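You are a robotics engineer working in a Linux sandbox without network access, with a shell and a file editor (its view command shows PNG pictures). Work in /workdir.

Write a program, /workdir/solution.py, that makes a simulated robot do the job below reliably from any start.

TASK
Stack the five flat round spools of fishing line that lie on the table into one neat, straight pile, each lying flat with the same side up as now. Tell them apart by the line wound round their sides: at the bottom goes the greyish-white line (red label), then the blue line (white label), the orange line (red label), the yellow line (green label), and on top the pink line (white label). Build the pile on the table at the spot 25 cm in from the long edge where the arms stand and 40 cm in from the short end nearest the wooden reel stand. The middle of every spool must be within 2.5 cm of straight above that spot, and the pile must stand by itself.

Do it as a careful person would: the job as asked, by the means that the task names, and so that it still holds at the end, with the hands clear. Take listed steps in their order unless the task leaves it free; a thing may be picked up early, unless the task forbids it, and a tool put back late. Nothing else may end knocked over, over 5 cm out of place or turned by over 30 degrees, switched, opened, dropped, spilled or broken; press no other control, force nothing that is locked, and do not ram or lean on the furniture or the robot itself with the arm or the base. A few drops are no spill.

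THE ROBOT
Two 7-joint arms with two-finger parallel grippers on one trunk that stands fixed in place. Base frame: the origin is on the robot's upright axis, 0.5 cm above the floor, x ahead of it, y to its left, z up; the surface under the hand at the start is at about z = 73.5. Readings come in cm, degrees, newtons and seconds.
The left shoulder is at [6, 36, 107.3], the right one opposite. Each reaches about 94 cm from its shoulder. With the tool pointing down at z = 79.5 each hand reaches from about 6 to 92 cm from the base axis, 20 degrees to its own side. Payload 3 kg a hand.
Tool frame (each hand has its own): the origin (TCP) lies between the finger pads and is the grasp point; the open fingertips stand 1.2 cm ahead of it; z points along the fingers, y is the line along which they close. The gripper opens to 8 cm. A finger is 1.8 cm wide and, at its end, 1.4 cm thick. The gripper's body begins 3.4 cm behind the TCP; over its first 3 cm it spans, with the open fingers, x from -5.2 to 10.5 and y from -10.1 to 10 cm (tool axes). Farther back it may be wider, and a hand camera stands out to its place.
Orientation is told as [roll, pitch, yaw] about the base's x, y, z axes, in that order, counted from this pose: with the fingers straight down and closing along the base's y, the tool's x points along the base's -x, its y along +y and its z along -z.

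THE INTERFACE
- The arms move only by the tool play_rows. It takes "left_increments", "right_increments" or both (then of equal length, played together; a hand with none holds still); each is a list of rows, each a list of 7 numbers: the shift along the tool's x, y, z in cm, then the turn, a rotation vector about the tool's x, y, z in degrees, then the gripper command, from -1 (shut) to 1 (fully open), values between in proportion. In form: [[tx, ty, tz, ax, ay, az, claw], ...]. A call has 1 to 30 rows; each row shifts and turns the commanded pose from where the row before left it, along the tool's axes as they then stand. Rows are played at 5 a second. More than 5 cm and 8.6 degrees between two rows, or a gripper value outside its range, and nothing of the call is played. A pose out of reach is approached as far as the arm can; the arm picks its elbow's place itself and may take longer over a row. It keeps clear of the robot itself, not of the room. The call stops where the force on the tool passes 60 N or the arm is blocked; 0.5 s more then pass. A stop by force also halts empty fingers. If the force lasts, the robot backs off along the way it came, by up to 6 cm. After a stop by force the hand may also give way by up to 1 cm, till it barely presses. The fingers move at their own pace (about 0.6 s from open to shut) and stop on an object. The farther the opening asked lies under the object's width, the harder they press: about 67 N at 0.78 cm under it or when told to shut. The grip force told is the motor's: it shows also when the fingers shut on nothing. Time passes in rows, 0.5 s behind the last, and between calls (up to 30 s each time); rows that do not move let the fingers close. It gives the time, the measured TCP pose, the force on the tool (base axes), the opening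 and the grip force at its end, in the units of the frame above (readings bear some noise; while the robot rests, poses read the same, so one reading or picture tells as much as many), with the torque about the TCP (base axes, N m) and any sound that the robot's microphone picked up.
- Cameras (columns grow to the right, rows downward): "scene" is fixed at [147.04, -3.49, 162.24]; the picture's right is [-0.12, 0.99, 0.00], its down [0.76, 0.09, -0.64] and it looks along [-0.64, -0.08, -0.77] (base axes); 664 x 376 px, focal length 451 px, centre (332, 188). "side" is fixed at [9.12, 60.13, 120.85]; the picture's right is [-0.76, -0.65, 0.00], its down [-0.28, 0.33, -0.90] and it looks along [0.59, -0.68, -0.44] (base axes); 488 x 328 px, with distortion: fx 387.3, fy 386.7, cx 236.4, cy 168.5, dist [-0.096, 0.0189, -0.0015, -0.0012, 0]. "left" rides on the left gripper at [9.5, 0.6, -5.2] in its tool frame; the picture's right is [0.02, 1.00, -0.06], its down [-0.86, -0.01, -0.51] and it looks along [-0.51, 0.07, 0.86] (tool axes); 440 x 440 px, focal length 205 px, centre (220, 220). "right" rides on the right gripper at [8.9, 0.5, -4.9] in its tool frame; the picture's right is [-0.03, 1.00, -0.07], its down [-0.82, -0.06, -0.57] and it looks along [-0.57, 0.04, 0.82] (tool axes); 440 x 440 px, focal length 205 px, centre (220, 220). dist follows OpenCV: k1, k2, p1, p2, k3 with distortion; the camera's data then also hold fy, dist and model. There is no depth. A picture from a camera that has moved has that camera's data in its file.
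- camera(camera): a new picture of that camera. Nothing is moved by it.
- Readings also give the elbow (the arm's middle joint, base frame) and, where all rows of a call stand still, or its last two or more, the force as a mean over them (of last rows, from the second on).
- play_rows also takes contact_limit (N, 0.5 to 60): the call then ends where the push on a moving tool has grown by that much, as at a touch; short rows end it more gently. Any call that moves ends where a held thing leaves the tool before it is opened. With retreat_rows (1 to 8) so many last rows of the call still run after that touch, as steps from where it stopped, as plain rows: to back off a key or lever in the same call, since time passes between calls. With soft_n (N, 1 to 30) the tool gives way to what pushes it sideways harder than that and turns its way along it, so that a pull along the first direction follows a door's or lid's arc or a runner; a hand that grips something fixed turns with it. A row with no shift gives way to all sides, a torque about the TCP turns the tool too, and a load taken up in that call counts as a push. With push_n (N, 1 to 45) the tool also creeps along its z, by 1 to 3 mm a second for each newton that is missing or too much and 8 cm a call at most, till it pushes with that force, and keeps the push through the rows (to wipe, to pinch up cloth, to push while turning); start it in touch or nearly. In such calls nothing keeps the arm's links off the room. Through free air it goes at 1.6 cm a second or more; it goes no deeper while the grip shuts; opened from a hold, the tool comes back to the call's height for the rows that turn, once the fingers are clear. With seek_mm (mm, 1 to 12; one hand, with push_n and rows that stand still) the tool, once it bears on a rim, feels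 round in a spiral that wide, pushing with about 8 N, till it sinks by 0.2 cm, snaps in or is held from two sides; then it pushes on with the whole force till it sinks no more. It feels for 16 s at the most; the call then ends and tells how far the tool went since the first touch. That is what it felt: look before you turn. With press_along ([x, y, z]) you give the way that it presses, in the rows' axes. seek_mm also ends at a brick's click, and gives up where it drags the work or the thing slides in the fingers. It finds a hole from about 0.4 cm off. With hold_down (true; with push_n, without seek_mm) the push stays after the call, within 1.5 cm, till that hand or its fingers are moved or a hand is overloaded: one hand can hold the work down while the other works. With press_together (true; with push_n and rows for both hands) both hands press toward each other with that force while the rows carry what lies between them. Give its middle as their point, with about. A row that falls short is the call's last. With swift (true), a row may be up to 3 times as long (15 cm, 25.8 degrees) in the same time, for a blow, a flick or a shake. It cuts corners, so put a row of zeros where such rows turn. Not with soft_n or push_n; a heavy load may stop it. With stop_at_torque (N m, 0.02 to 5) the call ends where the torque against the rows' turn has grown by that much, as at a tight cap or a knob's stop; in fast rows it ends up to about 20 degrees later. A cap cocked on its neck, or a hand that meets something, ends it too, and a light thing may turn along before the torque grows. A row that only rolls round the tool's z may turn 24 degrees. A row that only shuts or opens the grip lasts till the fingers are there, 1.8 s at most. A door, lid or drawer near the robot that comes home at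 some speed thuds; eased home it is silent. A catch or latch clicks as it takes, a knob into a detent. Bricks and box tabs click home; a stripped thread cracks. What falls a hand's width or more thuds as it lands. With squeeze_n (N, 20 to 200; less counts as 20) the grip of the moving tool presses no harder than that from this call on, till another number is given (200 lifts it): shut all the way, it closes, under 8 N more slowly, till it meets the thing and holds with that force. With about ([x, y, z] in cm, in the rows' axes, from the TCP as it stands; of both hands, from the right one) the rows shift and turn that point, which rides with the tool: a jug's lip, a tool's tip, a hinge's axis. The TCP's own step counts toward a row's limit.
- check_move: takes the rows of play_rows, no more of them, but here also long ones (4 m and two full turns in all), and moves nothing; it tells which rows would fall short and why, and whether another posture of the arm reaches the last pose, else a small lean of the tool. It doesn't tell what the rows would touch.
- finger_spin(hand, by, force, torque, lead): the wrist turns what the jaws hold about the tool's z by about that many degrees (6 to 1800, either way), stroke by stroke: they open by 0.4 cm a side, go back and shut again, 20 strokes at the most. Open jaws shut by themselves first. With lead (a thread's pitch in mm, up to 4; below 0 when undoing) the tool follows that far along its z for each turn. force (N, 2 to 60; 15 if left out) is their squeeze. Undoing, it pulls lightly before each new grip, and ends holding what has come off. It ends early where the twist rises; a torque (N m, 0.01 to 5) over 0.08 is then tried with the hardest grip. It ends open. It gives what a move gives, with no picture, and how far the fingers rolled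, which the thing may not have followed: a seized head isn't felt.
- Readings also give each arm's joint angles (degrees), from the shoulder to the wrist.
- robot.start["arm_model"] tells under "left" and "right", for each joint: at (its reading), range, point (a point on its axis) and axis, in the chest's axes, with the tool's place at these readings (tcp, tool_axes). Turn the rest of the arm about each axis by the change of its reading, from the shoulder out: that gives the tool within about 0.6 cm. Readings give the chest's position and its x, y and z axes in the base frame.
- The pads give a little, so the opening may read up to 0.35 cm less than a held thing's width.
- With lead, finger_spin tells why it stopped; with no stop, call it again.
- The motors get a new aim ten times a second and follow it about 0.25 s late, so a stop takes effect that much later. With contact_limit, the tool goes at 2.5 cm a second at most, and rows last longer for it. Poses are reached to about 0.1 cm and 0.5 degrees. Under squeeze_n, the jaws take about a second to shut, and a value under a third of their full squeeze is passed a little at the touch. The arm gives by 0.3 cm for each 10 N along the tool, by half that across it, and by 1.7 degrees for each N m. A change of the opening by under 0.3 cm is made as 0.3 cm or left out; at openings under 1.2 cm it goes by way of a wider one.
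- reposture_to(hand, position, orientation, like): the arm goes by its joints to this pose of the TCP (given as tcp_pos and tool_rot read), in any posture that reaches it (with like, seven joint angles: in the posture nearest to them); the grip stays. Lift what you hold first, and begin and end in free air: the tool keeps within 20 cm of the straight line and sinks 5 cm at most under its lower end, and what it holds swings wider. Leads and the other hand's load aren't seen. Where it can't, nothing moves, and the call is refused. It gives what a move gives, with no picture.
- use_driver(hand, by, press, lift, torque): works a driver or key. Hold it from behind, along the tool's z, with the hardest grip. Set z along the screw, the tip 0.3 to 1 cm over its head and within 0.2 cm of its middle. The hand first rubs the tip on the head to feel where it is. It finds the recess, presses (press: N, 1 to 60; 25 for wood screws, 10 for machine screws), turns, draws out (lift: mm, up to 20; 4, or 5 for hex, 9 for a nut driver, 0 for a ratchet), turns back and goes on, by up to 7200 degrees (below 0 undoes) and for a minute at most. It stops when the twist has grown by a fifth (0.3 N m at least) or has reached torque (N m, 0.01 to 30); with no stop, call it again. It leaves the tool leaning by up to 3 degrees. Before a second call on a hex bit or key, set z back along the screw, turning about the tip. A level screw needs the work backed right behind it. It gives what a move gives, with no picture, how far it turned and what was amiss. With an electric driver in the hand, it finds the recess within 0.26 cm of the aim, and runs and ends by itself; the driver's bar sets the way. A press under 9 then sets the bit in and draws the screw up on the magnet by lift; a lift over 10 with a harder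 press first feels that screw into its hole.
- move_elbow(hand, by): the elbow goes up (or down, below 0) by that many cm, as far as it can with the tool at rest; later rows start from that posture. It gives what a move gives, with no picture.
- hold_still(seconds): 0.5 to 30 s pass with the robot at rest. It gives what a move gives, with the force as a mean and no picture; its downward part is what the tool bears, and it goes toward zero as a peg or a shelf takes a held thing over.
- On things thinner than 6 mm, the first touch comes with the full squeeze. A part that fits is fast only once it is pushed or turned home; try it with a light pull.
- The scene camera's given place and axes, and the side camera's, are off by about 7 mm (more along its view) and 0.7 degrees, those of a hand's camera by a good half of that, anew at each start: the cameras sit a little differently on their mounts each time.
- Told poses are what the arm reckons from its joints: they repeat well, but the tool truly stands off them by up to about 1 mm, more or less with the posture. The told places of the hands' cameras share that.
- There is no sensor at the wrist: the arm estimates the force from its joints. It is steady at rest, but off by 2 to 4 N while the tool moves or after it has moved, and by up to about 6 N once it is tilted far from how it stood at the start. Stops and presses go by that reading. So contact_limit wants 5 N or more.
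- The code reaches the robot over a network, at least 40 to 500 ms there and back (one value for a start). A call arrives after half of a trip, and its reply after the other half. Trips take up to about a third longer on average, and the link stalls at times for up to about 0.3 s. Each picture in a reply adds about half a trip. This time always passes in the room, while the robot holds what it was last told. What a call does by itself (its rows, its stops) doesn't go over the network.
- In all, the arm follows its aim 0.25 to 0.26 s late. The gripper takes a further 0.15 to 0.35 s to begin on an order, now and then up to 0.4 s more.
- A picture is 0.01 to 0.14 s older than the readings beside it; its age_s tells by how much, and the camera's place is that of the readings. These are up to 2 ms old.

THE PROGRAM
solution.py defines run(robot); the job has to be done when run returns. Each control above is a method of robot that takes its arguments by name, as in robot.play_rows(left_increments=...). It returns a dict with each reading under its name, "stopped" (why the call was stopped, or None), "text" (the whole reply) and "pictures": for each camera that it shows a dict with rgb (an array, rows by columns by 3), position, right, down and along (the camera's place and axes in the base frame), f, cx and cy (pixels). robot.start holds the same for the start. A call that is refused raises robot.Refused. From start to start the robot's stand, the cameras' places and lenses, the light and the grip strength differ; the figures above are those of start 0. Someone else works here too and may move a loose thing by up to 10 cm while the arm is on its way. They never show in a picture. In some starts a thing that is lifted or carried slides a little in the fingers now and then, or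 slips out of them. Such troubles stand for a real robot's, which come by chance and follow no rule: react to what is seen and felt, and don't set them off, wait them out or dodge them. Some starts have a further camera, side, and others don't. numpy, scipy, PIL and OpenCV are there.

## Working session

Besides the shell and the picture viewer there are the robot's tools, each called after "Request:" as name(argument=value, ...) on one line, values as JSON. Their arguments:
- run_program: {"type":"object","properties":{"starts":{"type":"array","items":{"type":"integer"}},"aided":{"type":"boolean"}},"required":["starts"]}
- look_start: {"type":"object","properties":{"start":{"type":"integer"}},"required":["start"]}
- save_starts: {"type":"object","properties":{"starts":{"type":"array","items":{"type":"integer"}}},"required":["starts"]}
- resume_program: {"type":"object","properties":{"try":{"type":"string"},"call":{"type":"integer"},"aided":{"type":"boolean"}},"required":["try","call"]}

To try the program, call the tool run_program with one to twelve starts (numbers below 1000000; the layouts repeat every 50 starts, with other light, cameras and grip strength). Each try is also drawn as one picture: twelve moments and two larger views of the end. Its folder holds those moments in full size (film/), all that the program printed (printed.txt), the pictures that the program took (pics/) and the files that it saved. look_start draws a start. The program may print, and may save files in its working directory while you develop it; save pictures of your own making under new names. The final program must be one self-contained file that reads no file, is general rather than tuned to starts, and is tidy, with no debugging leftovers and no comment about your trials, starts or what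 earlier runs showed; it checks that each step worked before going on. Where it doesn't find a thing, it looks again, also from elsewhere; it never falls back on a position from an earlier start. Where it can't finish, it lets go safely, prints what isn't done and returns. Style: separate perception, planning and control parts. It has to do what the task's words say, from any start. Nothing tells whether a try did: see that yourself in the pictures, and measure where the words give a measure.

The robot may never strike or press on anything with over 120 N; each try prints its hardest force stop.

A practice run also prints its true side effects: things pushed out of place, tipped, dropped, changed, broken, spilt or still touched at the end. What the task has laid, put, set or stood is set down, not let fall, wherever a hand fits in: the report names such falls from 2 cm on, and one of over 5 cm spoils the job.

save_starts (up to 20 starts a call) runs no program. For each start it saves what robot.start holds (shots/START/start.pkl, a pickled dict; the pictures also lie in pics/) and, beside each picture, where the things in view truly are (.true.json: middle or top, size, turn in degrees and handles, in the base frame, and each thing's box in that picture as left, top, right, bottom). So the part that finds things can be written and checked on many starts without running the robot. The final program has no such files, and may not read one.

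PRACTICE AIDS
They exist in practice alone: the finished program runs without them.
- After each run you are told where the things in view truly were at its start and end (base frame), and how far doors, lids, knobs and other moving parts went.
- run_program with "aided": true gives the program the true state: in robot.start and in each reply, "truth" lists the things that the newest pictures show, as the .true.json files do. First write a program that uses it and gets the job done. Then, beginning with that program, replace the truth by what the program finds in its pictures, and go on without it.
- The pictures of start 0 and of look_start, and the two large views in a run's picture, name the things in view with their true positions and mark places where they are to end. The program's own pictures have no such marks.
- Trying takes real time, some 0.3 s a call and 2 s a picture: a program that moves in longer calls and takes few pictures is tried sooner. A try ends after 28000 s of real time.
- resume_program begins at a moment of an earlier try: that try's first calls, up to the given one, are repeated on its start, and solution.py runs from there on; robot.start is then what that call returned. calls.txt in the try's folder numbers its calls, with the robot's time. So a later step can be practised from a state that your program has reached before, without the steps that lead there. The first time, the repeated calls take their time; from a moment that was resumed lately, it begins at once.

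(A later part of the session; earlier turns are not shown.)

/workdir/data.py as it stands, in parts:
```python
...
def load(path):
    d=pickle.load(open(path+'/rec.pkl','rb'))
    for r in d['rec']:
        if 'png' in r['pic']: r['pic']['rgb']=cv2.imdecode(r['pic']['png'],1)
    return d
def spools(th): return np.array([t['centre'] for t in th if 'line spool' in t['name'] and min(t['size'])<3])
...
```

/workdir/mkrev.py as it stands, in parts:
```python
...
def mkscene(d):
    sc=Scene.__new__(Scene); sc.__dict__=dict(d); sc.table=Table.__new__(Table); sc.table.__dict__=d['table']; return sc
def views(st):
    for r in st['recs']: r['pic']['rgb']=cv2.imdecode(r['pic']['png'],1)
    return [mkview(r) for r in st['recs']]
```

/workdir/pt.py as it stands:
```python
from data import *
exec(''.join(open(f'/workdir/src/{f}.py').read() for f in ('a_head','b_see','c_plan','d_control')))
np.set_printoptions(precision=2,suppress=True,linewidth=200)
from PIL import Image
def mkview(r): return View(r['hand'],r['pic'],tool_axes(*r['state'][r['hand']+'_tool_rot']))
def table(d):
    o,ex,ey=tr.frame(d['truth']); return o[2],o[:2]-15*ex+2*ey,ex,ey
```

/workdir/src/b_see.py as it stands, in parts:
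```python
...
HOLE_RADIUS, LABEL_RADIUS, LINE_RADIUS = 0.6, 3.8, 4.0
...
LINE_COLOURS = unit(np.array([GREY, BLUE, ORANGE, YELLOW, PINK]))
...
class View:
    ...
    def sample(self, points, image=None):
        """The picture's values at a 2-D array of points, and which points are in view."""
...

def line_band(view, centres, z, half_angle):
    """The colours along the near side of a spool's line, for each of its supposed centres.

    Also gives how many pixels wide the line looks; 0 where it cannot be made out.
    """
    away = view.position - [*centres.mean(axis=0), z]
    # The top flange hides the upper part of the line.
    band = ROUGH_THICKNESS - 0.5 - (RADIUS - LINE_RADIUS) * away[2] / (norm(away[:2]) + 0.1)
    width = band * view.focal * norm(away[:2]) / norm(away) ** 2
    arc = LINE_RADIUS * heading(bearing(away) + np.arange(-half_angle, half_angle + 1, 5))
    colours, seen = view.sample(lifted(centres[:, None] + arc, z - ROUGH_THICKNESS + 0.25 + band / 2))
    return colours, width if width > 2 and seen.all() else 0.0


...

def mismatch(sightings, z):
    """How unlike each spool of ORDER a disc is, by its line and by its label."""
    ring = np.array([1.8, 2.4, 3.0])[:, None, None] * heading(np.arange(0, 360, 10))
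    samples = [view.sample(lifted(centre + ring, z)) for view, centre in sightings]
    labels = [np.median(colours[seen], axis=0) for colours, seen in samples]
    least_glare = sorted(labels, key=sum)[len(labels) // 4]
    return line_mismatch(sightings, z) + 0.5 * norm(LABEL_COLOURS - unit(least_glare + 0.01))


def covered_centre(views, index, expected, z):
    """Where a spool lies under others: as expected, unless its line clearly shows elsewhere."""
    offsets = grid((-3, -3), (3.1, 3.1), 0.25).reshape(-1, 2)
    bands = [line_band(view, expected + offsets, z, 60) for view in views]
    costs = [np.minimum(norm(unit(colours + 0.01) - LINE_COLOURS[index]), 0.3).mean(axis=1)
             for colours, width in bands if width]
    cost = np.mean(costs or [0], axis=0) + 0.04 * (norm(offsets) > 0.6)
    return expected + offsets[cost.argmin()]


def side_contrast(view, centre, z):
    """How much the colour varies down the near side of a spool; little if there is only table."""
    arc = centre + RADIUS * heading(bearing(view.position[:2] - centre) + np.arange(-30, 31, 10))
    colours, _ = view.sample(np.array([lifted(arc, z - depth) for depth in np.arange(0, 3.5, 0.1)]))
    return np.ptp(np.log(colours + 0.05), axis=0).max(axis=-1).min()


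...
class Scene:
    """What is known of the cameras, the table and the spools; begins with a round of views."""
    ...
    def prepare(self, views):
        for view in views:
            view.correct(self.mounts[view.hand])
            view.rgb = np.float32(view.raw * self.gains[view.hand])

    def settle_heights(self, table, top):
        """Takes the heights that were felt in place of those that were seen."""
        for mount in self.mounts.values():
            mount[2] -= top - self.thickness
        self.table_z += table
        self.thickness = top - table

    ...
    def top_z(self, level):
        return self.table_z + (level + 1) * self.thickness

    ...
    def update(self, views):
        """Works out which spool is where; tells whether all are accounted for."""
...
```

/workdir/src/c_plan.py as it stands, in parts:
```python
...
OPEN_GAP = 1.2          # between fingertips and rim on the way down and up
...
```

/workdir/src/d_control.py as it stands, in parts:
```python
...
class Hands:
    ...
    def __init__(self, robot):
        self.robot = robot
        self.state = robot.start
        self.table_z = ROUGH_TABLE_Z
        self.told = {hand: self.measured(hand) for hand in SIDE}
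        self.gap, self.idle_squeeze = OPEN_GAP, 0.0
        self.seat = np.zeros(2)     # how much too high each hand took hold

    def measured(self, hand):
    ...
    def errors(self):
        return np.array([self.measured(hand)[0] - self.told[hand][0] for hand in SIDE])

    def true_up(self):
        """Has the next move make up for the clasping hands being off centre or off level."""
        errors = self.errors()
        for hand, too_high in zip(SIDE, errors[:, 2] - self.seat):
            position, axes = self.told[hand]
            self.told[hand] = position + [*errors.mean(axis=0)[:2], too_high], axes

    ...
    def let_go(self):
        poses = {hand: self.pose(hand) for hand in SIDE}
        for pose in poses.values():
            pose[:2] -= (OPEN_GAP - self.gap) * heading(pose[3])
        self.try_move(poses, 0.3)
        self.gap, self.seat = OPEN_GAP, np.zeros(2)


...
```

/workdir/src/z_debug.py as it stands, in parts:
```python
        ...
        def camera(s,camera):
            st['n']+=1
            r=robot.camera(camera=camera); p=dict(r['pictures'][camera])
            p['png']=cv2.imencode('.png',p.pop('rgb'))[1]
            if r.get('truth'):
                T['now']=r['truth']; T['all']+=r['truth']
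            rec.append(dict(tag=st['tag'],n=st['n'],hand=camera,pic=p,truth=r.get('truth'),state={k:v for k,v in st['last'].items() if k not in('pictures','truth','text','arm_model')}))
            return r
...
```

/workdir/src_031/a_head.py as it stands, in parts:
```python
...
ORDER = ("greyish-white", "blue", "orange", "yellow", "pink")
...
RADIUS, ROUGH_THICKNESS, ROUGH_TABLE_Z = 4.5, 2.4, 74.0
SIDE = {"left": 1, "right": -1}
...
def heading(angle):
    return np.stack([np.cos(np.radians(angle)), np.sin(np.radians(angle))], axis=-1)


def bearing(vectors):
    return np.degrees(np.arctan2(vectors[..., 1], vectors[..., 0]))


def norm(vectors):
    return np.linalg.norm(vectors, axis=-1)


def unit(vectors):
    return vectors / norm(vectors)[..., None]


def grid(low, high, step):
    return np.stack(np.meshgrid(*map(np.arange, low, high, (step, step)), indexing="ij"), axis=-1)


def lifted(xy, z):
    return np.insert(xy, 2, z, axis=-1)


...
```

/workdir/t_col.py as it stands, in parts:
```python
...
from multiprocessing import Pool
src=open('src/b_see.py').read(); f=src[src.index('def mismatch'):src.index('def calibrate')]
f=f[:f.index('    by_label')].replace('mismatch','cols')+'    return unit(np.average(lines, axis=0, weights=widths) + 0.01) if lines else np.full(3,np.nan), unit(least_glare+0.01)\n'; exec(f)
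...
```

Request:
run_program(starts=[143,145,147,131,58], aided=true)

```text
start 143: the program ran to its end; ended at 585 s after 259 calls; force stops 0; side effects: none; picture: runs/034_start143/film.png
truly, at the start (base frame, cm): mono line spool middle [58.1, 4.9, 75.1], turned -84.0 degrees; right table end top [75.2, -16.4, 73.9], turned -97.0 degrees; mono line spool middle [59.1, 15.5, 75.1], turned -85.0 degrees; mono line spool middle [69.9, 5.6, 75.1], turned -113.0 degrees; braid line spool middle [48.4, -29.7, 75.1], turned -81.0 degrees; mono line spool middle [64.2, -30.4, 75.1], turned -82.0 degrees; lid middle [47.7, 32.4, 94.9], turned -165.0 degrees; lid middle [88.6, 6.9, 89.5], turned -56.0 degrees; water bottle middle [47.7, 32.4, 84.5], turned -165.0 degrees; penetrating oil can middle [88.6, 6.9, 82.1], turned -56.0 degrees; big sinker middle [75.0, -11.8, 74.8], turned -93.0 degrees; take-up spool middle [74.7, 41.3, 82.3], turned -27.0 degrees; big sinker middle [75.6, -15.8, 74.8], turned -99.0 degrees; tackle box latch middle [72.1, -35.7, 77.0], turned to -0.0 degrees (shut 0.0, open 80.0); line guide middle [83.9, 43.5, 84.0], slid to 0.0 (shut -5.0, open 3.6); shoe lock screw middle [91.3, 34.3, 77.6], turned to 0.0 degrees (shut 0.0, open 180.0)
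truly, at the end (base frame, cm): mono line spool middle [61.8, -12.1, 75.1], turned -99.0 degrees; right table end top [75.2, -16.4, 73.9], turned -97.0 degrees; mono line spool middle [60.2, -12.6, 77.5], turned -93.0 degrees; mono line spool middle [59.3, -14.5, 79.9], turned -82.0 degrees; braid line spool middle [60.2, -12.5, 82.3], turned -32.0 degrees; mono line spool middle [60.3, -12.6, 84.7], turned -53.0 degrees; lid middle [47.7, 32.4, 94.9], turned -165.0 degrees; water bottle middle [47.7, 32.4, 84.5], turned -165.0 degrees; tackle box latch middle [72.1, -35.7, 77.0], turned to -0.0 degrees (shut 0.0, open 80.0); lid middle [88.6, 6.9, 89.5], turned -56.0 degrees; small sinker middle [76.2, -28.0, 75.0], turned 1.0 degrees
truly, parts that move: tackle box latch turns from 0 (shut) to 80 (open) degrees: -0 at the start, -0 to -0 on the way, -0 at the end; line guide slides from -50 (shut) to 36 (open) mm: 0 at the start, 0 to 0 on the way, 0 at the end; shoe lock screw turns from 0 (shut) to 180 (open) degrees: 0 at the start, 0 to 0 on the way, 0 at the end; tackle box lid turns from 0 (shut) to 115 (open) degrees: -0 at the start, -0 to -0 on the way, -0 at the end; motor shaft turns from 0 (shut) to 360 (open) degrees: -0 at the start, -0 to -0 on the way, -0 at the end; spool axle turns from 0 (shut) to 360 (open) degrees: 0 at the start, 0 to 0 on the way, 0 at the end; counter wheel turns from 0 (shut) to 360 (open) degrees: -0 at the start, -0 to -0 on the way, -0 at the end; reset button slides from 0 (shut) to 3 (open) mm: -0 at the start, -0 to -0 on the way, -0 at the end
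Looking again: the arms cannot carry the pink spool that way
crooked [[1.6, 0.5], [0.0, 0.0], [-1.0, -2.0], [0.0, 0.0], [0.0, 0.0]] None [[-0.2, -0.5], [0.0, 0.5], [-0.5, -0.2], [-0.2, 0.0], [-0.1, -0.1]]
mended None

start 145: the program ran to its end; ended at 796 s after 391 calls; force stops 0; side effects: none; picture: runs/034_start145/film.png
truly, at the start (base frame, cm): mono line spool middle [60.9, 18.5, 74.9], turned -73.0 degrees; right table end top [81.3, -0.5, 73.7], turned -89.0 degrees; mono line spool middle [61.4, 30.3, 74.9], turned -78.0 degrees; mono line spool middle [73.9, 20.5, 74.9], turned -79.0 degrees; braid line spool middle [56.7, -17.3, 74.9], turned -71.0 degrees; mono line spool middle [70.2, -17.1, 74.9], turned -71.0 degrees; lid middle [79.6, 39.6, 89.9], turned 54.0 degrees; penetrating oil can middle [79.6, 39.6, 82.3], turned 54.0 degrees; lid middle [87.3, 11.4, 94.7], turned -171.0 degrees; tackle box latch middle [80.3, -23.9, 76.7], turned to -0.0 degrees (shut 0.0, open 80.0); take-up spool middle [72.7, 56.6, 82.1], turned -19.0 degrees; water bottle middle [87.3, 11.4, 84.4], turned -171.0 degrees
truly, at the end (base frame, cm): mono line spool middle [65.6, 1.1, 74.9], turned -87.0 degrees; right table end top [81.3, -0.5, 73.7], turned -89.0 degrees; mono line spool middle [65.5, 1.2, 77.3], turned -128.0 degrees; mono line spool middle [65.5, 1.2, 79.7], turned -38.0 degrees; braid line spool middle [65.5, 1.1, 82.1], turned -81.0 degrees; mono line spool middle [65.6, 1.1, 84.5], turned -77.0 degrees; lid middle [87.3, 11.4, 94.7], turned -171.0 degrees; lid middle [79.6, 39.6, 89.9], turned 54.0 degrees; tackle box latch middle [80.3, -23.9, 76.7], turned to -0.0 degrees (shut 0.0, open 80.0); water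 bottle middle [87.3, 11.4, 84.4], turned -171.0 degrees; penetrating oil can middle [79.6, 39.6, 82.3], turned 54.0 degrees
truly, parts that move: tackle box latch turns from 0 (shut) to 80 (open) degrees: -0 at the start, -0 to -0 on the way, -0 at the end; tackle box lid turns from 0 (shut) to 115 (open) degrees: -0 at the start, -0 to -0 on the way, -0 at the end; line guide slides from -50 (shut) to 36 (open) mm: 0 at the start, 0 to 0 on the way, 0 at the end; spool axle turns from 0 (shut) to 360 (open) degrees: 0 at the start, 0 to 0 on the way, 0 at the end; motor shaft turns from 0 (shut) to 360 (open) degrees: -0 at the start, -0 to -0 on the way, -0 at the end; reset button slides from 0 (shut) to 3 (open) mm: -0 at the start, -0 to -0 on the way, -0 at the end; shoe lock screw turns from 0 (shut) to 180 (open) degrees: 0 at the start, 0 to 0 on the way, 0 at the end; counter wheel turns from 0 (shut) to 360 (open) degrees: -0 at the start, -0 to -0 on the way, -0 at the end
Looking again: the fingers did not meet the surface
crooked [[0.0, 0.0], [2.3, -0.7], [0.0, 0.0], [-1.5, -1.4], [0.0, 0.0]] None [[-0.5, 0.0], [2.2, -0.5], [-0.2, -0.2], [-1.8, -1.0], [-0.2, -0.0]]
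mended None

start 147: the program ran to its end; ended at 785 s after 388 calls; force stops 0; side effects: none; picture: runs/034_start147/film.png
truly, at the start (base frame, cm): mono line spool middle [62.4, 17.8, 75.1], turned -91.0 degrees; right table end top [82.1, 1.6, 73.9], turned -87.0 degrees; mono line spool middle [61.4, 31.9, 75.1], turned -99.0 degrees; mono line spool middle [71.7, 23.7, 75.1], turned -99.0 degrees; braid line spool middle [59.2, -14.7, 75.1], turned -104.0 degrees; mono line spool middle [73.3, -14.6, 75.1], turned -102.0 degrees; lid middle [76.4, 42.5, 90.3], turned 146.0 degrees; penetrating oil can middle [76.4, 42.5, 82.5], turned 146.0 degrees; tackle box latch middle [81.1, -21.9, 76.9], turned to -0.0 degrees (shut 0.0, open 80.0); take-up spool middle [72.0, 58.4, 82.3], turned -17.0 degrees; small sinker middle [83.1, -13.9, 74.9], turned 14.0 degrees; tackle box lid middle [89.7, -20.6, 78.0], turned to -0.0 degrees (shut 0.0, open 115.0); motor shaft middle [73.4, 62.8, 82.3], turned to -0.0 degrees (shut 0.0, open 360.0); fishing float middle [86.3, -30.7, 75.8], turned -83.0 degrees; small sinker middle [86.6, -13.4, 74.9], turned 8.0 degrees; tackle box middle [89.8, -20.8, 75.8], turned -83.0 degrees
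truly, at the end (base frame, cm): mono line spool middle [66.6, 2.9, 75.1], turned -111.0 degrees; right table end top [82.1, 1.6, 73.9], turned -87.0 degrees; mono line spool middle [66.7, 2.9, 77.5], turned -85.0 degrees; mono line spool middle [66.6, 2.9, 79.9], turned -118.0 degrees; braid line spool middle [66.6, 2.9, 82.3], turned -95.0 degrees; mono line spool middle [66.6, 3.0, 84.7], turned -124.0 degrees; lid middle [76.4, 42.5, 90.3], turned 146.0 degrees; lid middle [93.1, 27.8, 94.9], turned -122.0 degrees; penetrating oil can middle [76.4, 42.5, 82.5], turned 146.0 degrees; tackle box latch middle [81.1, -21.9, 76.9], turned to -0.0 degrees (shut 0.0, open 80.0)
truly, parts that move: tackle box latch turns from 0 (shut) to 80 (open) degrees: -0 at the start, -0 to -0 on the way, -0 at the end; tackle box lid turns from 0 (shut) to 115 (open) degrees: -0 at the start, -0 to -0 on the way, -0 at the end; motor shaft turns from 0 (shut) to 360 (open) degrees: -0 at the start, -0 to -0 on the way, -0 at the end; line guide slides from -50 (shut) to 36 (open) mm: 0 at the start, 0 to 0 on the way, 0 at the end; spool axle turns from 0 (shut) to 360 (open) degrees: 0 at the start, 0 to 0 on the way, 0 at the end; shoe lock screw turns from 0 (shut) to 180 (open) degrees: 0 at the start, 0 to 0 on the way, 0 at the end; counter shoe slides from 0 (shut) to 40 (open) mm: 0 at the start, 0 to 0 on the way, 0 at the end
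crooked [[0.0, 0.0], [1.9, -0.2], [0.0, 0.0], [-0.6, -2.4], [0.0, 0.0]] None [[-0.2, 0.2], [1.8, -0.2], [-0.2, 0.0], [-1.2, -1.8], [-0.1, -0.1]]
mended None

start 131: the program ran to its end; ended at 571 s after 285 calls; force stops 0; side effects: none; picture: runs/034_start131/film.png
truly, at the start (base frame, cm): mono line spool middle [58.9, 5.4, 75.2], turned -86.0 degrees; right table end top [77.9, -15.1, 74.0], turned -97.0 degrees; mono line spool middle [60.3, 17.5, 75.2], turned -84.0 degrees; mono line spool middle [72.5, 9.1, 75.2], turned -80.0 degrees; braid line spool middle [53.0, -29.0, 75.2], turned -86.0 degrees; mono line spool middle [65.1, -30.3, 75.2], turned -117.0 degrees; tackle box latch middle [75.0, -34.4, 77.1], turned to -0.0 degrees (shut 0.0, open 80.0); small sinker middle [79.0, -26.7, 75.1], turned 1.0 degrees; big sinker middle [78.3, -14.6, 74.8], turned -99.0 degrees; small sinker middle [82.7, -27.1, 75.1], turned -5.0 degrees; tackle box lid middle [84.0, -35.3, 78.3], turned to -0.0 degrees (shut 0.0, open 115.0); fishing float middle [78.0, -44.7, 75.9], turned -97.0 degrees; big sinker middle [77.8, -10.5, 74.8], turned -93.0 degrees; tackle box middle [84.1, -35.4, 75.9], turned -97.0 degrees; take-up spool middle [77.4, 42.6, 82.4], turned -27.0 degrees; small sinker middle [86.4, -27.6, 75.1], turned 1.0 degrees
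truly, at the end (base frame, cm): mono line spool middle [63.1, -11.1, 75.2], turned -89.0 degrees; right table end top [77.9, -15.1, 74.0], turned -97.0 degrees; mono line spool middle [62.0, -12.0, 77.6], turned -105.0 degrees; mono line spool middle [63.0, -10.9, 80.0], turned -97.0 degrees; braid line spool middle [63.0, -11.0, 82.4], turned -58.0 degrees; mono line spool middle [63.0, -11.1, 84.8], turned -137.0 degrees; tackle box latch middle [75.0, -34.4, 77.1], turned to -0.0 degrees (shut 0.0, open 80.0); small sinker middle [79.0, -26.7, 75.1], turned 1.0 degrees
truly, parts that move: tackle box latch turns from 0 (shut) to 80 (open) degrees: -0 at the start, -0 to -0 on the way, -0 at the end; tackle box lid turns from 0 (shut) to 115 (open) degrees: -0 at the start, -0 to -0 on the way, -0 at the end; motor shaft turns from 0 (shut) to 360 (open) degrees: -0 at the start, -0 to -0 on the way, -0 at the end; line guide slides from -50 (shut) to 36 (open) mm: 0 at the start, 0 to 0 on the way, 0 at the end; spool axle turns from 0 (shut) to 360 (open) degrees: 0 at the start, 0 to 0 on the way, 0 at the end; counter wheel turns from 0 (shut) to 360 (open) degrees: -0 at the start, -0 to -0 on the way, -0 at the end; reset button slides from 0 (shut) to 3 (open) mm: -0 at the start, -0 to -0 on the way, -0 at the end; speed dial turns from 0 (shut) to 240 (open) degrees: 0 at the start, 0 to 0 on the way, 0 at the end
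Looking again: the fingers did not meet the surface
crooked [[0.0, 0.0], [-0.9, -0.9], [0.0, 0.0], [0.3, 2.1], [0.0, 0.0]] None [[0.2, 0.2], [-0.5, -0.2], [-0.2, 0.0], [0.2, 2.8], [-0.1, 0.1]]
mended None

start 58: the program ran to its end; ended at 765 s after 328 calls; force stops 0; side effects: none; picture: runs/034_start58/film.png
truly, at the start (base frame, cm): mono line spool middle [57.3, 18.7, 75.2], turned -91.0 degrees; right table end top [79.8, 3.4, 74.0], turned -83.0 degrees; mono line spool middle [56.7, 32.8, 75.2], turned -86.0 degrees; mono line spool middle [68.1, 23.8, 75.2], turned -83.0 degrees; braid line spool middle [58.7, -15.7, 75.2], turned -103.0 degrees; mono line spool middle [72.6, -13.7, 75.2], turned -80.0 degrees; lid middle [67.5, 44.3, 88.9], turned -78.0 degrees; penetrating oil can middle [67.5, 44.3, 81.9], turned -78.0 degrees; take-up spool middle [65.9, 59.4, 82.4], turned -13.0 degrees; tackle box latch middle [81.8, -16.0, 77.0], turned to -0.0 degrees (shut 0.0, open 80.0); big sinker middle [78.6, 7.9, 74.9], turned -80.0 degrees; line guide middle [74.3, 63.8, 84.2], slid to 0.0 (shut -5.0, open 3.6); small sinker middle [84.0, -7.8, 75.0], turned 13.0 degrees; big sinker middle [80.1, 4.1, 74.9], turned -86.0 degrees; fishing float middle [86.9, -24.9, 75.9], turned -83.0 degrees; tackle box lid middle [90.4, -14.8, 78.2], turned to -0.0 degrees (shut 0.0, open 115.0)
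truly, at the end (base frame, cm): mono line spool middle [61.8, 4.4, 75.2], turned -115.0 degrees; right table end top [79.8, 3.4, 74.0], turned -83.0 degrees; mono line spool middle [64.1, 3.6, 77.6], turned -75.0 degrees; mono line spool middle [64.2, 3.7, 80.0], turned -50.0 degrees; braid line spool middle [64.2, 3.6, 82.4], turned -104.0 degrees; mono line spool middle [64.2, 3.6, 84.8], turned -79.0 degrees; lid middle [67.5, 44.3, 88.9], turned -78.0 degrees; penetrating oil can middle [67.5, 44.3, 81.9], turned -78.0 degrees; tackle box latch middle [81.8, -16.0, 77.0], turned to -0.0 degrees (shut 0.0, open 80.0)
truly, parts that move: tackle box latch turns from 0 (shut) to 80 (open) degrees: -0 at the start, -0 to -0 on the way, -0 at the end; line guide slides from -50 (shut) to 36 (open) mm: 0 at the start, 0 to 0 on the way, 0 at the end; tackle box lid turns from 0 (shut) to 115 (open) degrees: -0 at the start, -0 to -0 on the way, -0 at the end; counter wheel turns from 0 (shut) to 360 (open) degrees: -0 at the start, -0 to -0 on the way, -0 at the end; spool axle turns from 0 (shut) to 360 (open) degrees: 0 at the start, 0 to 0 on the way, 0 at the end; reset button slides from 0 (shut) to 3 (open) mm: -0 at the start, -0 to -0 on the way, -0 at the end; motor shaft turns from 0 (shut) to 360 (open) degrees: -0 at the start, -0 to -0 on the way, -0 at the end; black reel bail turns from 0 (shut) to 150 (open) degrees: 0 at the start, 0 to 0 on the way, 0 at the end
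Looking again: the yellow spool was not between the hands
crooked [[-2.4, 0.7], [0.0, 0.0], [-2.3, -0.1], [0.0, 0.0], [0.0, 0.0]] None [[-0.2, -0.5], [-0.2, 0.0], [-2.5, 0.0], [-0.2, 0.2], [-0.1, 0.0]]
mended None
```

```bash
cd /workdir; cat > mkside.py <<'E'
from mkrev import *
import sys
def one(p):
    R=load(p)['rec']; t=open(p+'/log.txt').read()
    sc=Scene([mkview(r) for r in R[:12]])
    z,th=[float(x) for x in re.search(r'settle_heights -> \(np.float64\(([\d.]+)\), np.float64\(([\d.]+)',t).groups()]
    sc.settle_heights(z-sc.table_z,z+th-sc.table_z); out=[]
    for m in re.finditer(r"side_look -> \((\d), .*'pic', (\d+)\)",t):
        n=int(m[2]); S=spools(R[n-1]['truth']); S=S[norm(S[:,:2]-sc.table.goal)<5]; S=S[S[:,2].argsort()]
        out.append(dict(level=int(m[1]),n=n,true=S[:,:2]-sc.table.goal,recs=[dict(r,truth=None,pic={a:b for a,b in r['pic'].items() if a!='rgb'}) for r in R[n-2:n]]))
    d=dict(sc.__dict__); d['table']=sc.table.__dict__
    return p.split('/')[-1],dict(scene=d,steps=out)
import os
D=pickle.load(open('side.pkl','rb')) if os.path.exists('side.pkl') else {}
D.update(Pool(2).map(one,sorted(glob.glob(f'runs/{sys.argv[1]}_*')))); pickle.dump(D,open('side.pkl','wb'))
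E
python3 mkside.py 034
cat > t_side.py <<'E'
from mkrev import *
D=pickle.load(open('side.pkl','rb'))
def scores(views,index,expected,z,half=50,up=0.55,out=4.3):
    offsets = grid((-4, -4), (4.1, 4.1), 0.2).reshape(-1, 2); score=0
    for view in views:
        arc = heading(bearing(view.position[:2] - expected) + np.arange(-half, half+1, 5))
        line, flange = [view.sample(lifted(expected + offsets[:, None] + radius * arc, z + height))[0] + 0.05 for radius, height in ((LINE_RADIUS, up), (out, 0.2))]
        alike = np.maximum(1 - norm(unit(line) - LINE_COLOURS[index]) / 0.4, 0)
        score = score + (alike * np.minimum(norm(np.log(line / flange)), 1)).mean(axis=1)
    return offsets,score
if __name__=='__main__':
  np.set_printoptions(precision=1); E=[]; M=[]
  for name,d in D.items():
    sc=mkscene(d['scene'])
    for st in d['steps']:
        V=views(st); sc.prepare(V)
        for i in range(st['level']):
            o,s=scores(V,i,sc.table.goal,sc.top_z(i-1)); e=norm(o[s.argmax()]-st['true'][i]); near=norm(o)<.85
            m=s[near].max()-s[~near].max(); E.append(e)
            if norm(st['true'][i])<.6: M.append(m)
            if e>.5 or (norm(st['true'][i])<.6 and m<.1) or (norm(st['true'][i])>1.1 and m>-.1): print(name[4:],st['n'],f"{i}/{st['level']}",st['true'][i],o[s.argmax()],'%.2f %.2f'%(s[near].max(),s[~near].max()))
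  np.set_printoptions(precision=2); print(len(E),np.percentile(E,[50,90,99]),'margin',np.percentile(M,[0,5,50]))
E
python3 t_side.py
python3 - <<'E'
from mkrev import *
D=pickle.load(open('side.pkl','rb'))
rows=[np.hstack([v.raw[120:330,110:330].astype(np.uint8) for k in (1,3) for v in views(D[n]['steps'][k])]) for n in ('034_start143','034_start58')]
Image.fromarray(np.vstack(rows)).resize((1320,630)).save('hov.png')
E
```

```text
start131 39 0/2 [-0.1 -0.1] [0.  0.2] 1.56 1.48
start131 39 1/2 [-1.2 -1. ] [-0.8 -0.4] 0.87 0.90
start131 47 1/3 [-1.2 -1. ] [-1.  -0.6] 0.92 0.97
86 [0.18 0.32 0.52] margin [0.08 0.16 0.5 ]
```

View /workdir/hov.png

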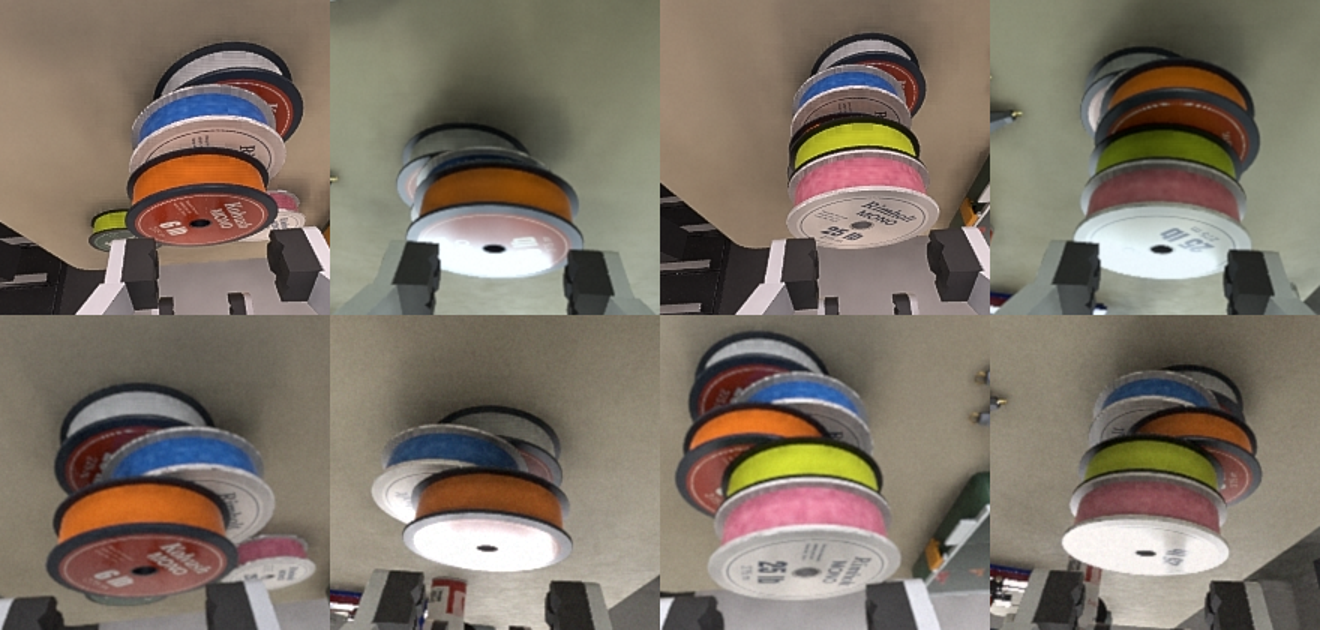

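```bash
cd /workdir && for h in 60 65; do sed "s/half=50/half=$h/" t_side.py > /tmp/t.py; PYTHONPATH=. python3 /tmp/t.py; done; python3 - <<'E'
def edit(p):
    global s,path
    path=p; s=open(p).read()
def rep(a,b):
    global s
    assert s.count(a)==1,a
    s=s.replace(a,b); open(path,'w').write(s)
edit('src/b_see.py')
a=s.index('def covered_centre'); b=s.index('def side_contrast')
rep(s[a:b],'''def covered_centre(views, index, expected, underside):
    """Where a spool lies under others, by the edge between its line and its lower flange."""
    centres = expected + grid((-4, -4), (4.1, 4.1), 0.2).reshape(-1, 1, 2)
    score = 0.0
    for view in views:
        arc = near_side(view, expected, 60)
        line = view.sample(lifted(centres + LINE_RADIUS * arc, underside + 0.55))[0] + 0.05
        flange = view.sample(lifted(centres + (RADIUS - 0.2) * arc, underside + 0.2))[0] + 0.05
        alike = np.maximum(1 - norm(unit(line) - LINE_COLOURS[index]) / 0.4, 0)
        score += (alike * np.minimum(norm(np.log(line / flange)), 1)).mean(axis=1)
    return centres[score.argmax(), 0]


''')
rep('''    arc = centre + RADIUS * heading(bearing(view.position[:2] - centre) + np.arange(-30, 31, 10))
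''','''    arc = centre + RADIUS * near_side(view, centre, 30)
''')
a=s.index('def line_band'); b=s.index('def mismatch')
rep(s[a:b],'''def near_side(view, centre, half_angle):
    """A fan of directions from a spool's centre toward a camera."""
    return heading(bearing(view.position[:2] - centre) + np.arange(-half_angle, half_angle + 1, 5))


def line_band(view, centre, z):
    """The colour of a spool's line and how many pixels wide it looks; 0 if it cannot be made out."""
    away = view.position - [*centre, z]
    # The top flange hides the upper part of the line.
    band = ROUGH_THICKNESS - 0.5 - (RADIUS - LINE_RADIUS) * away[2] / (norm(away[:2]) + 0.1)
    width = band * view.focal * norm(away[:2]) / norm(away) ** 2
    arc = centre + LINE_RADIUS * near_side(view, centre, 40)
    colours, seen = view.sample(lifted(arc[None], z - ROUGH_THICKNESS + 0.25 + band / 2))
    return np.median(colours[0], axis=0), width if width > 2 and seen.all() else 0.0


def line_mismatch(sightings, z):
    """How unlike each line of ORDER the line of a spool is."""
    bands = [line_band(view, centre, z) for view, centre in sightings]
    line = sum(width ** 2 * colour for colour, width in bands)
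    return norm(LINE_COLOURS - unit(line)) if line.any() else np.full(len(ORDER), 0.2)


''')
edit('src/d_control.py')
rep('''        self.seat = np.zeros(2)     # how much too high each hand took hold
''','''        self.seat = 0.0     # the hands' errors when they took hold
''')
rep('''        errors = self.errors()
        for hand, too_high in zip(SIDE, errors[:, 2] - self.seat):
''','''        errors = self.errors() - self.seat
        for hand, too_high in zip(SIDE, errors[:, 2]):
''')
rep("self.gap, self.seat = OPEN_GAP, np.zeros(2)","self.gap, self.seat = OPEN_GAP, 0.0")
E
./build.sh debug
python3 - <<'E'
import re,glob,numpy as np,collections
G=[];T=[];C=[];Q=[]
for p in sorted(glob.glob('/workdir/runs/034_*/log.txt')):
    t=open(p).read()
    C+=[x for m in re.findall(r'pile_reaches -> (\[.*\])',t) for x in eval(m)]
    for b in t.split('\n> ')[1:]:
        if b.startswith('carry') and 'SETBACK' not in b:
            m=re.search(r' 6.0 (.*)\n\s+HELD \((\[.*\]), (\d+)\)\n.*\n\s+HELD \((\[.*\]), (\d+)\)',b)
            if m: G.append(round(eval(m[2])[2]-eval(m[4])[2],1)); T.append(int(m[3]))
            F=[(eval(l)[1]-eval(r)[1])/2 for l,r in re.findall(r'F(\[.*?\]) r .* F(\[.*?\])',b.split(' 6.0 ')[0])]
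            Q.append(round(min(F[-4:])))
print('gap',sorted(collections.Counter(G).items()),'tilt',sorted(collections.Counter(T).items()),'contrast',min(C),'least squeeze',sorted(Q)[:8])
E
grep -B9 -A1 "was not between" runs/034_start58/log.txt | cut -c1-170; grep -A6 "was not between" runs/034_start58/log.txt | grep update | cut -c1-150
```

```text
gap [(0.1, 14), (0.2, 27), (0.3, 10)] tilt [(0, 20), (1, 26), (2, 4), (3, 1)] contrast 1.14 least squeeze [8, 8, 9, 10, 10, 10, 10, 10]
      #130 t323 l [56.4, -9.64, 78.75] [0.1, -18.1, -70.1] F[-1.7, -0.7, 1.3] r [60.83, -21.65, 78.56] [-0.1, -18.3, 110.0] F[-0.7, 1.3, 0.2] 12.0 
      #131 t326 l [56.45, -9.73, 76.07] [0.1, -18.1, -70.1] F[-0.8, -0.9, 1.2] r [60.8, -21.67, 76.25] [-0.1, -18.3, 110.0] F[1.2, 0.1, 0.2] 12.0 
      #132 t329 l [57.03, -11.34, 76.05] [0.1, -18.0, -70.1] F[-2.1, 0.4, -0.2] r [60.28, -20.13, 76.25] [-0.1, -18.3, 110.0] F[0.5, 0.1, -1.9]  
      #133 t330 l [57.11, -11.54, 76.07] [0.1, -18.0, -70.1] F[-2.1, 0.8, 0.0] r [60.24, -19.93, 76.28] [-0.1, -18.2, 110.0] F[-0.2, 0.2, -3.1]  
      #134 t331 l [57.16, -11.73, 76.06] [0.1, -18.0, -70.1] F[-1.7, 0.3, 0.2] r [60.15, -19.71, 76.26] [-0.1, -18.2, 110.0] F[-0.9, -0.6, -2.6]  
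      #135 t332 l [57.24, -11.86, 76.05] [0.1, -18.0, -70.1] F[-2.2, 0.7, 0.1] r [60.03, -19.56, 76.23] [-0.1, -18.2, 110.0] F[-0.3, -0.4, -2.0]  
      #136 t334 l [57.34, -12.1, 76.07] [0.1, -18.0, -70.0] F[-1.4, -0.1, 0.1] r [59.95, -19.34, 76.26] [-0.1, -18.2, 110.0] F[0.3, -0.4, -1.3]  
      #137 t335 l [57.37, -12.25, 76.11] [0.1, -18.0, -70.0] F[-1.4, -0.2, 0.0] r [59.91, -19.15, 76.26] [-0.1, -18.3, 110.0] F[0.7, -1.0, -2.3]  
      #138 t338 l [56.45, -9.77, 76.01] [0.1, -18.1, -70.1] F[-1.3, -2.0, 0.0] r [60.85, -21.72, 76.14] [-0.1, -18.3, 110.0] F[-1.0, 1.4, -0.3]  
  SETBACK in carry the yellow spool was not between the hands
> review
   update -> (True, [[64.6, 3.1], [63.9, 3.6], [61.8, 3.4], [50.8, -17.2], [72.5, -13.8]], array([0, 1, 2, 0, 0]), 'pic', 45) cpu 0.3Traceback (most recent call last):
  File "/tmp/t.py", line 1, in <module>
    from mkrev import *
  File "/workdir/mkrev.py", line 2, in <module>
    from pt import *
  File "/workdir/pt.py", line 1, in <module>
    from data import *
  File "/workdir/data.py", line 1, in <module>
    import pickle,glob,numpy as np,cv2,tr
ModuleNotFoundError: No module named 'cv2'
Traceback (most recent call last):
  File "/tmp/t.py", line 1, in <module>
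    from mkrev import *
  File "/workdir/mkrev.py", line 2, in <module>
    from pt import *
  File "/workdir/pt.py", line 1, in <module>
    from data import *
  File "/workdir/data.py", line 1, in <module>
    import pickle,glob,numpy as np,cv2,tr
ModuleNotFoundError: No module named 'cv2'
```

```bash
cd /workdir && for h in 60; do sed "s/half=50/half=$h/" t_side.py > t_tmp.py; python3 t_tmp.py; done; grep -ho "Slide(hand.*lean=[-0-9]*" runs/0{25,26,32,33,34}_*/log.txt | sed 's/.*lean=//' | sort | uniq -c | tr '\n' ' '
cat > mkclose.py <<'E'
from mkrev import *
import sys,os
def one(p):
    R=load(p)['rec']; t=open(p+'/log.txt').read()
    sc=Scene([mkview(r) for r in R[:12]])
    z,th=[float(x) for x in re.search(r'settle_heights -> \(np.float64\(([\d.]+)\), np.float64\(([\d.]+)',t).groups()]
    sc.settle_heights(z-sc.table_z,z+th-sc.table_z); out=[]
    strip=lambda r:dict(r,truth=None,pic={a:b for a,b in r['pic'].items() if a!='rgb'})
    for m in re.finditer(r"close_look -> \(np.float64\(([\d.e-]+)\), array\((\[.*\])\), 'pic', (\d+)\)",t):
        r=R[int(m[3])-1]
        if r['tag'].startswith('slide'): out.append(dict(kind='steep',i=int(r['tag'][-1]),level=0,centre=np.array(eval(m[2])),recs=[strip(r)]))
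    for r in R:
        s=r['state']
        if r['tag'].startswith('carry') and s['left_force'][1]-s['right_force'][1]>12 and r['truth'] and r['tag']!='carry0':
            i=int(r['tag'][-1])-1; S=spools(r['truth']); S=S[(norm(S[:,:2]-sc.table.goal)<5)&(abs(S[:,2]-sc.top_z(i)+1.2)<.5)]
            if len(S): out.append(dict(kind='pile',i=i,level=i,centre=S[0,:2],recs=[strip(r)]))
    d=dict(sc.__dict__); d['table']=sc.table.__dict__
    return p.split('/')[-1],dict(scene=d,steps=out)
pickle.dump(dict(Pool(2).map(one,sorted(p for a in ('021','025','026','034') for p in glob.glob(f'runs/{a}_*')))),open('close.pkl','wb'))
E
python3 mkclose.py
cat > t_rim.py <<'E'
from mkrev import *
import collections
D=pickle.load(open('close.pkl','rb'))
def rim(view, centre, underside):
    spokes = centre + np.arange(RADIUS - 2.5, RADIUS + 1.5, 0.1)[:, None, None] * near_side(view, centre, 30)
    colours, _ = view.sample(lifted(spokes, underside))
    return np.ptp(np.log(colours + 0.05), axis=0).max(axis=-1).min()
A=collections.defaultdict(list)
for name,d in D.items():
    sc=mkscene(d['scene'])
    for st in d['steps']:
        V=views(st); sc.prepare(V); f=lambda o:rim(V[0],st['centre']+o,sc.top_z(st['level']-1))
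        A[st['kind'],st['i']].append([f(0),*[f(6*heading(a)) for a in range(0,360,45)]])
for k in sorted(A): a=np.array(A[k]); print(k,len(a),'there',np.percentile(a[:,0],[0,10,50]),'moved',np.percentile(a[:,1:],[50,80,90,100]))
E
python3 t_rim.py
```

```text
start131 39 0/2 [-0.1 -0.1] [0.  0.2] 1.49 1.46
start131 39 1/2 [-1.2 -1. ] [-0.8 -0.4] 0.80 0.82
start131 47 1/3 [-1.2 -1. ] [-0.8 -0.6] 0.82 0.85
start131 79 0/3 [-0.1 -0.1] [0. 0.] 1.60 1.52
start131 79 1/3 [-1.2 -1. ] [-1.2 -0.6] 0.83 0.92
86 [0.18 0.32 0.59] margin [0.03 0.21 0.55]
      2 -15     262 0      54 15       6 25 ('pile', 0) 14 there [1.11 1.26 1.37] moved [0.11 0.8  1.27 2.13]
('pile', 1) 16 there [1.1  1.14 1.26] moved [0.18 0.78 1.19 1.71]
('pile', 2) 18 there [1.57 1.68 1.92] moved [0.12 1.35 1.63 2.23]
('pile', 3) 18 there [1.66 1.69 1.81] moved [0.12 1.38 1.9  2.75]
('steep', 0) 27 there [1.15 1.21 1.44] moved [0.19 0.43 0.97 1.46]
('steep', 1) 26 there [0.63 0.67 0.72] moved [0.07 0.17 0.26 0.9 ]
('steep', 2) 38 there [1.14 1.19 1.36] moved [0.12 0.3  0.86 1.5 ]
('steep', 3) 18 there [0.98 1.06 1.21] moved [0.14 0.51 0.8  1.35]
('steep', 4) 43 there [0.62 0.67 0.78] moved [0.08 0.19 0.31 1.19]
```

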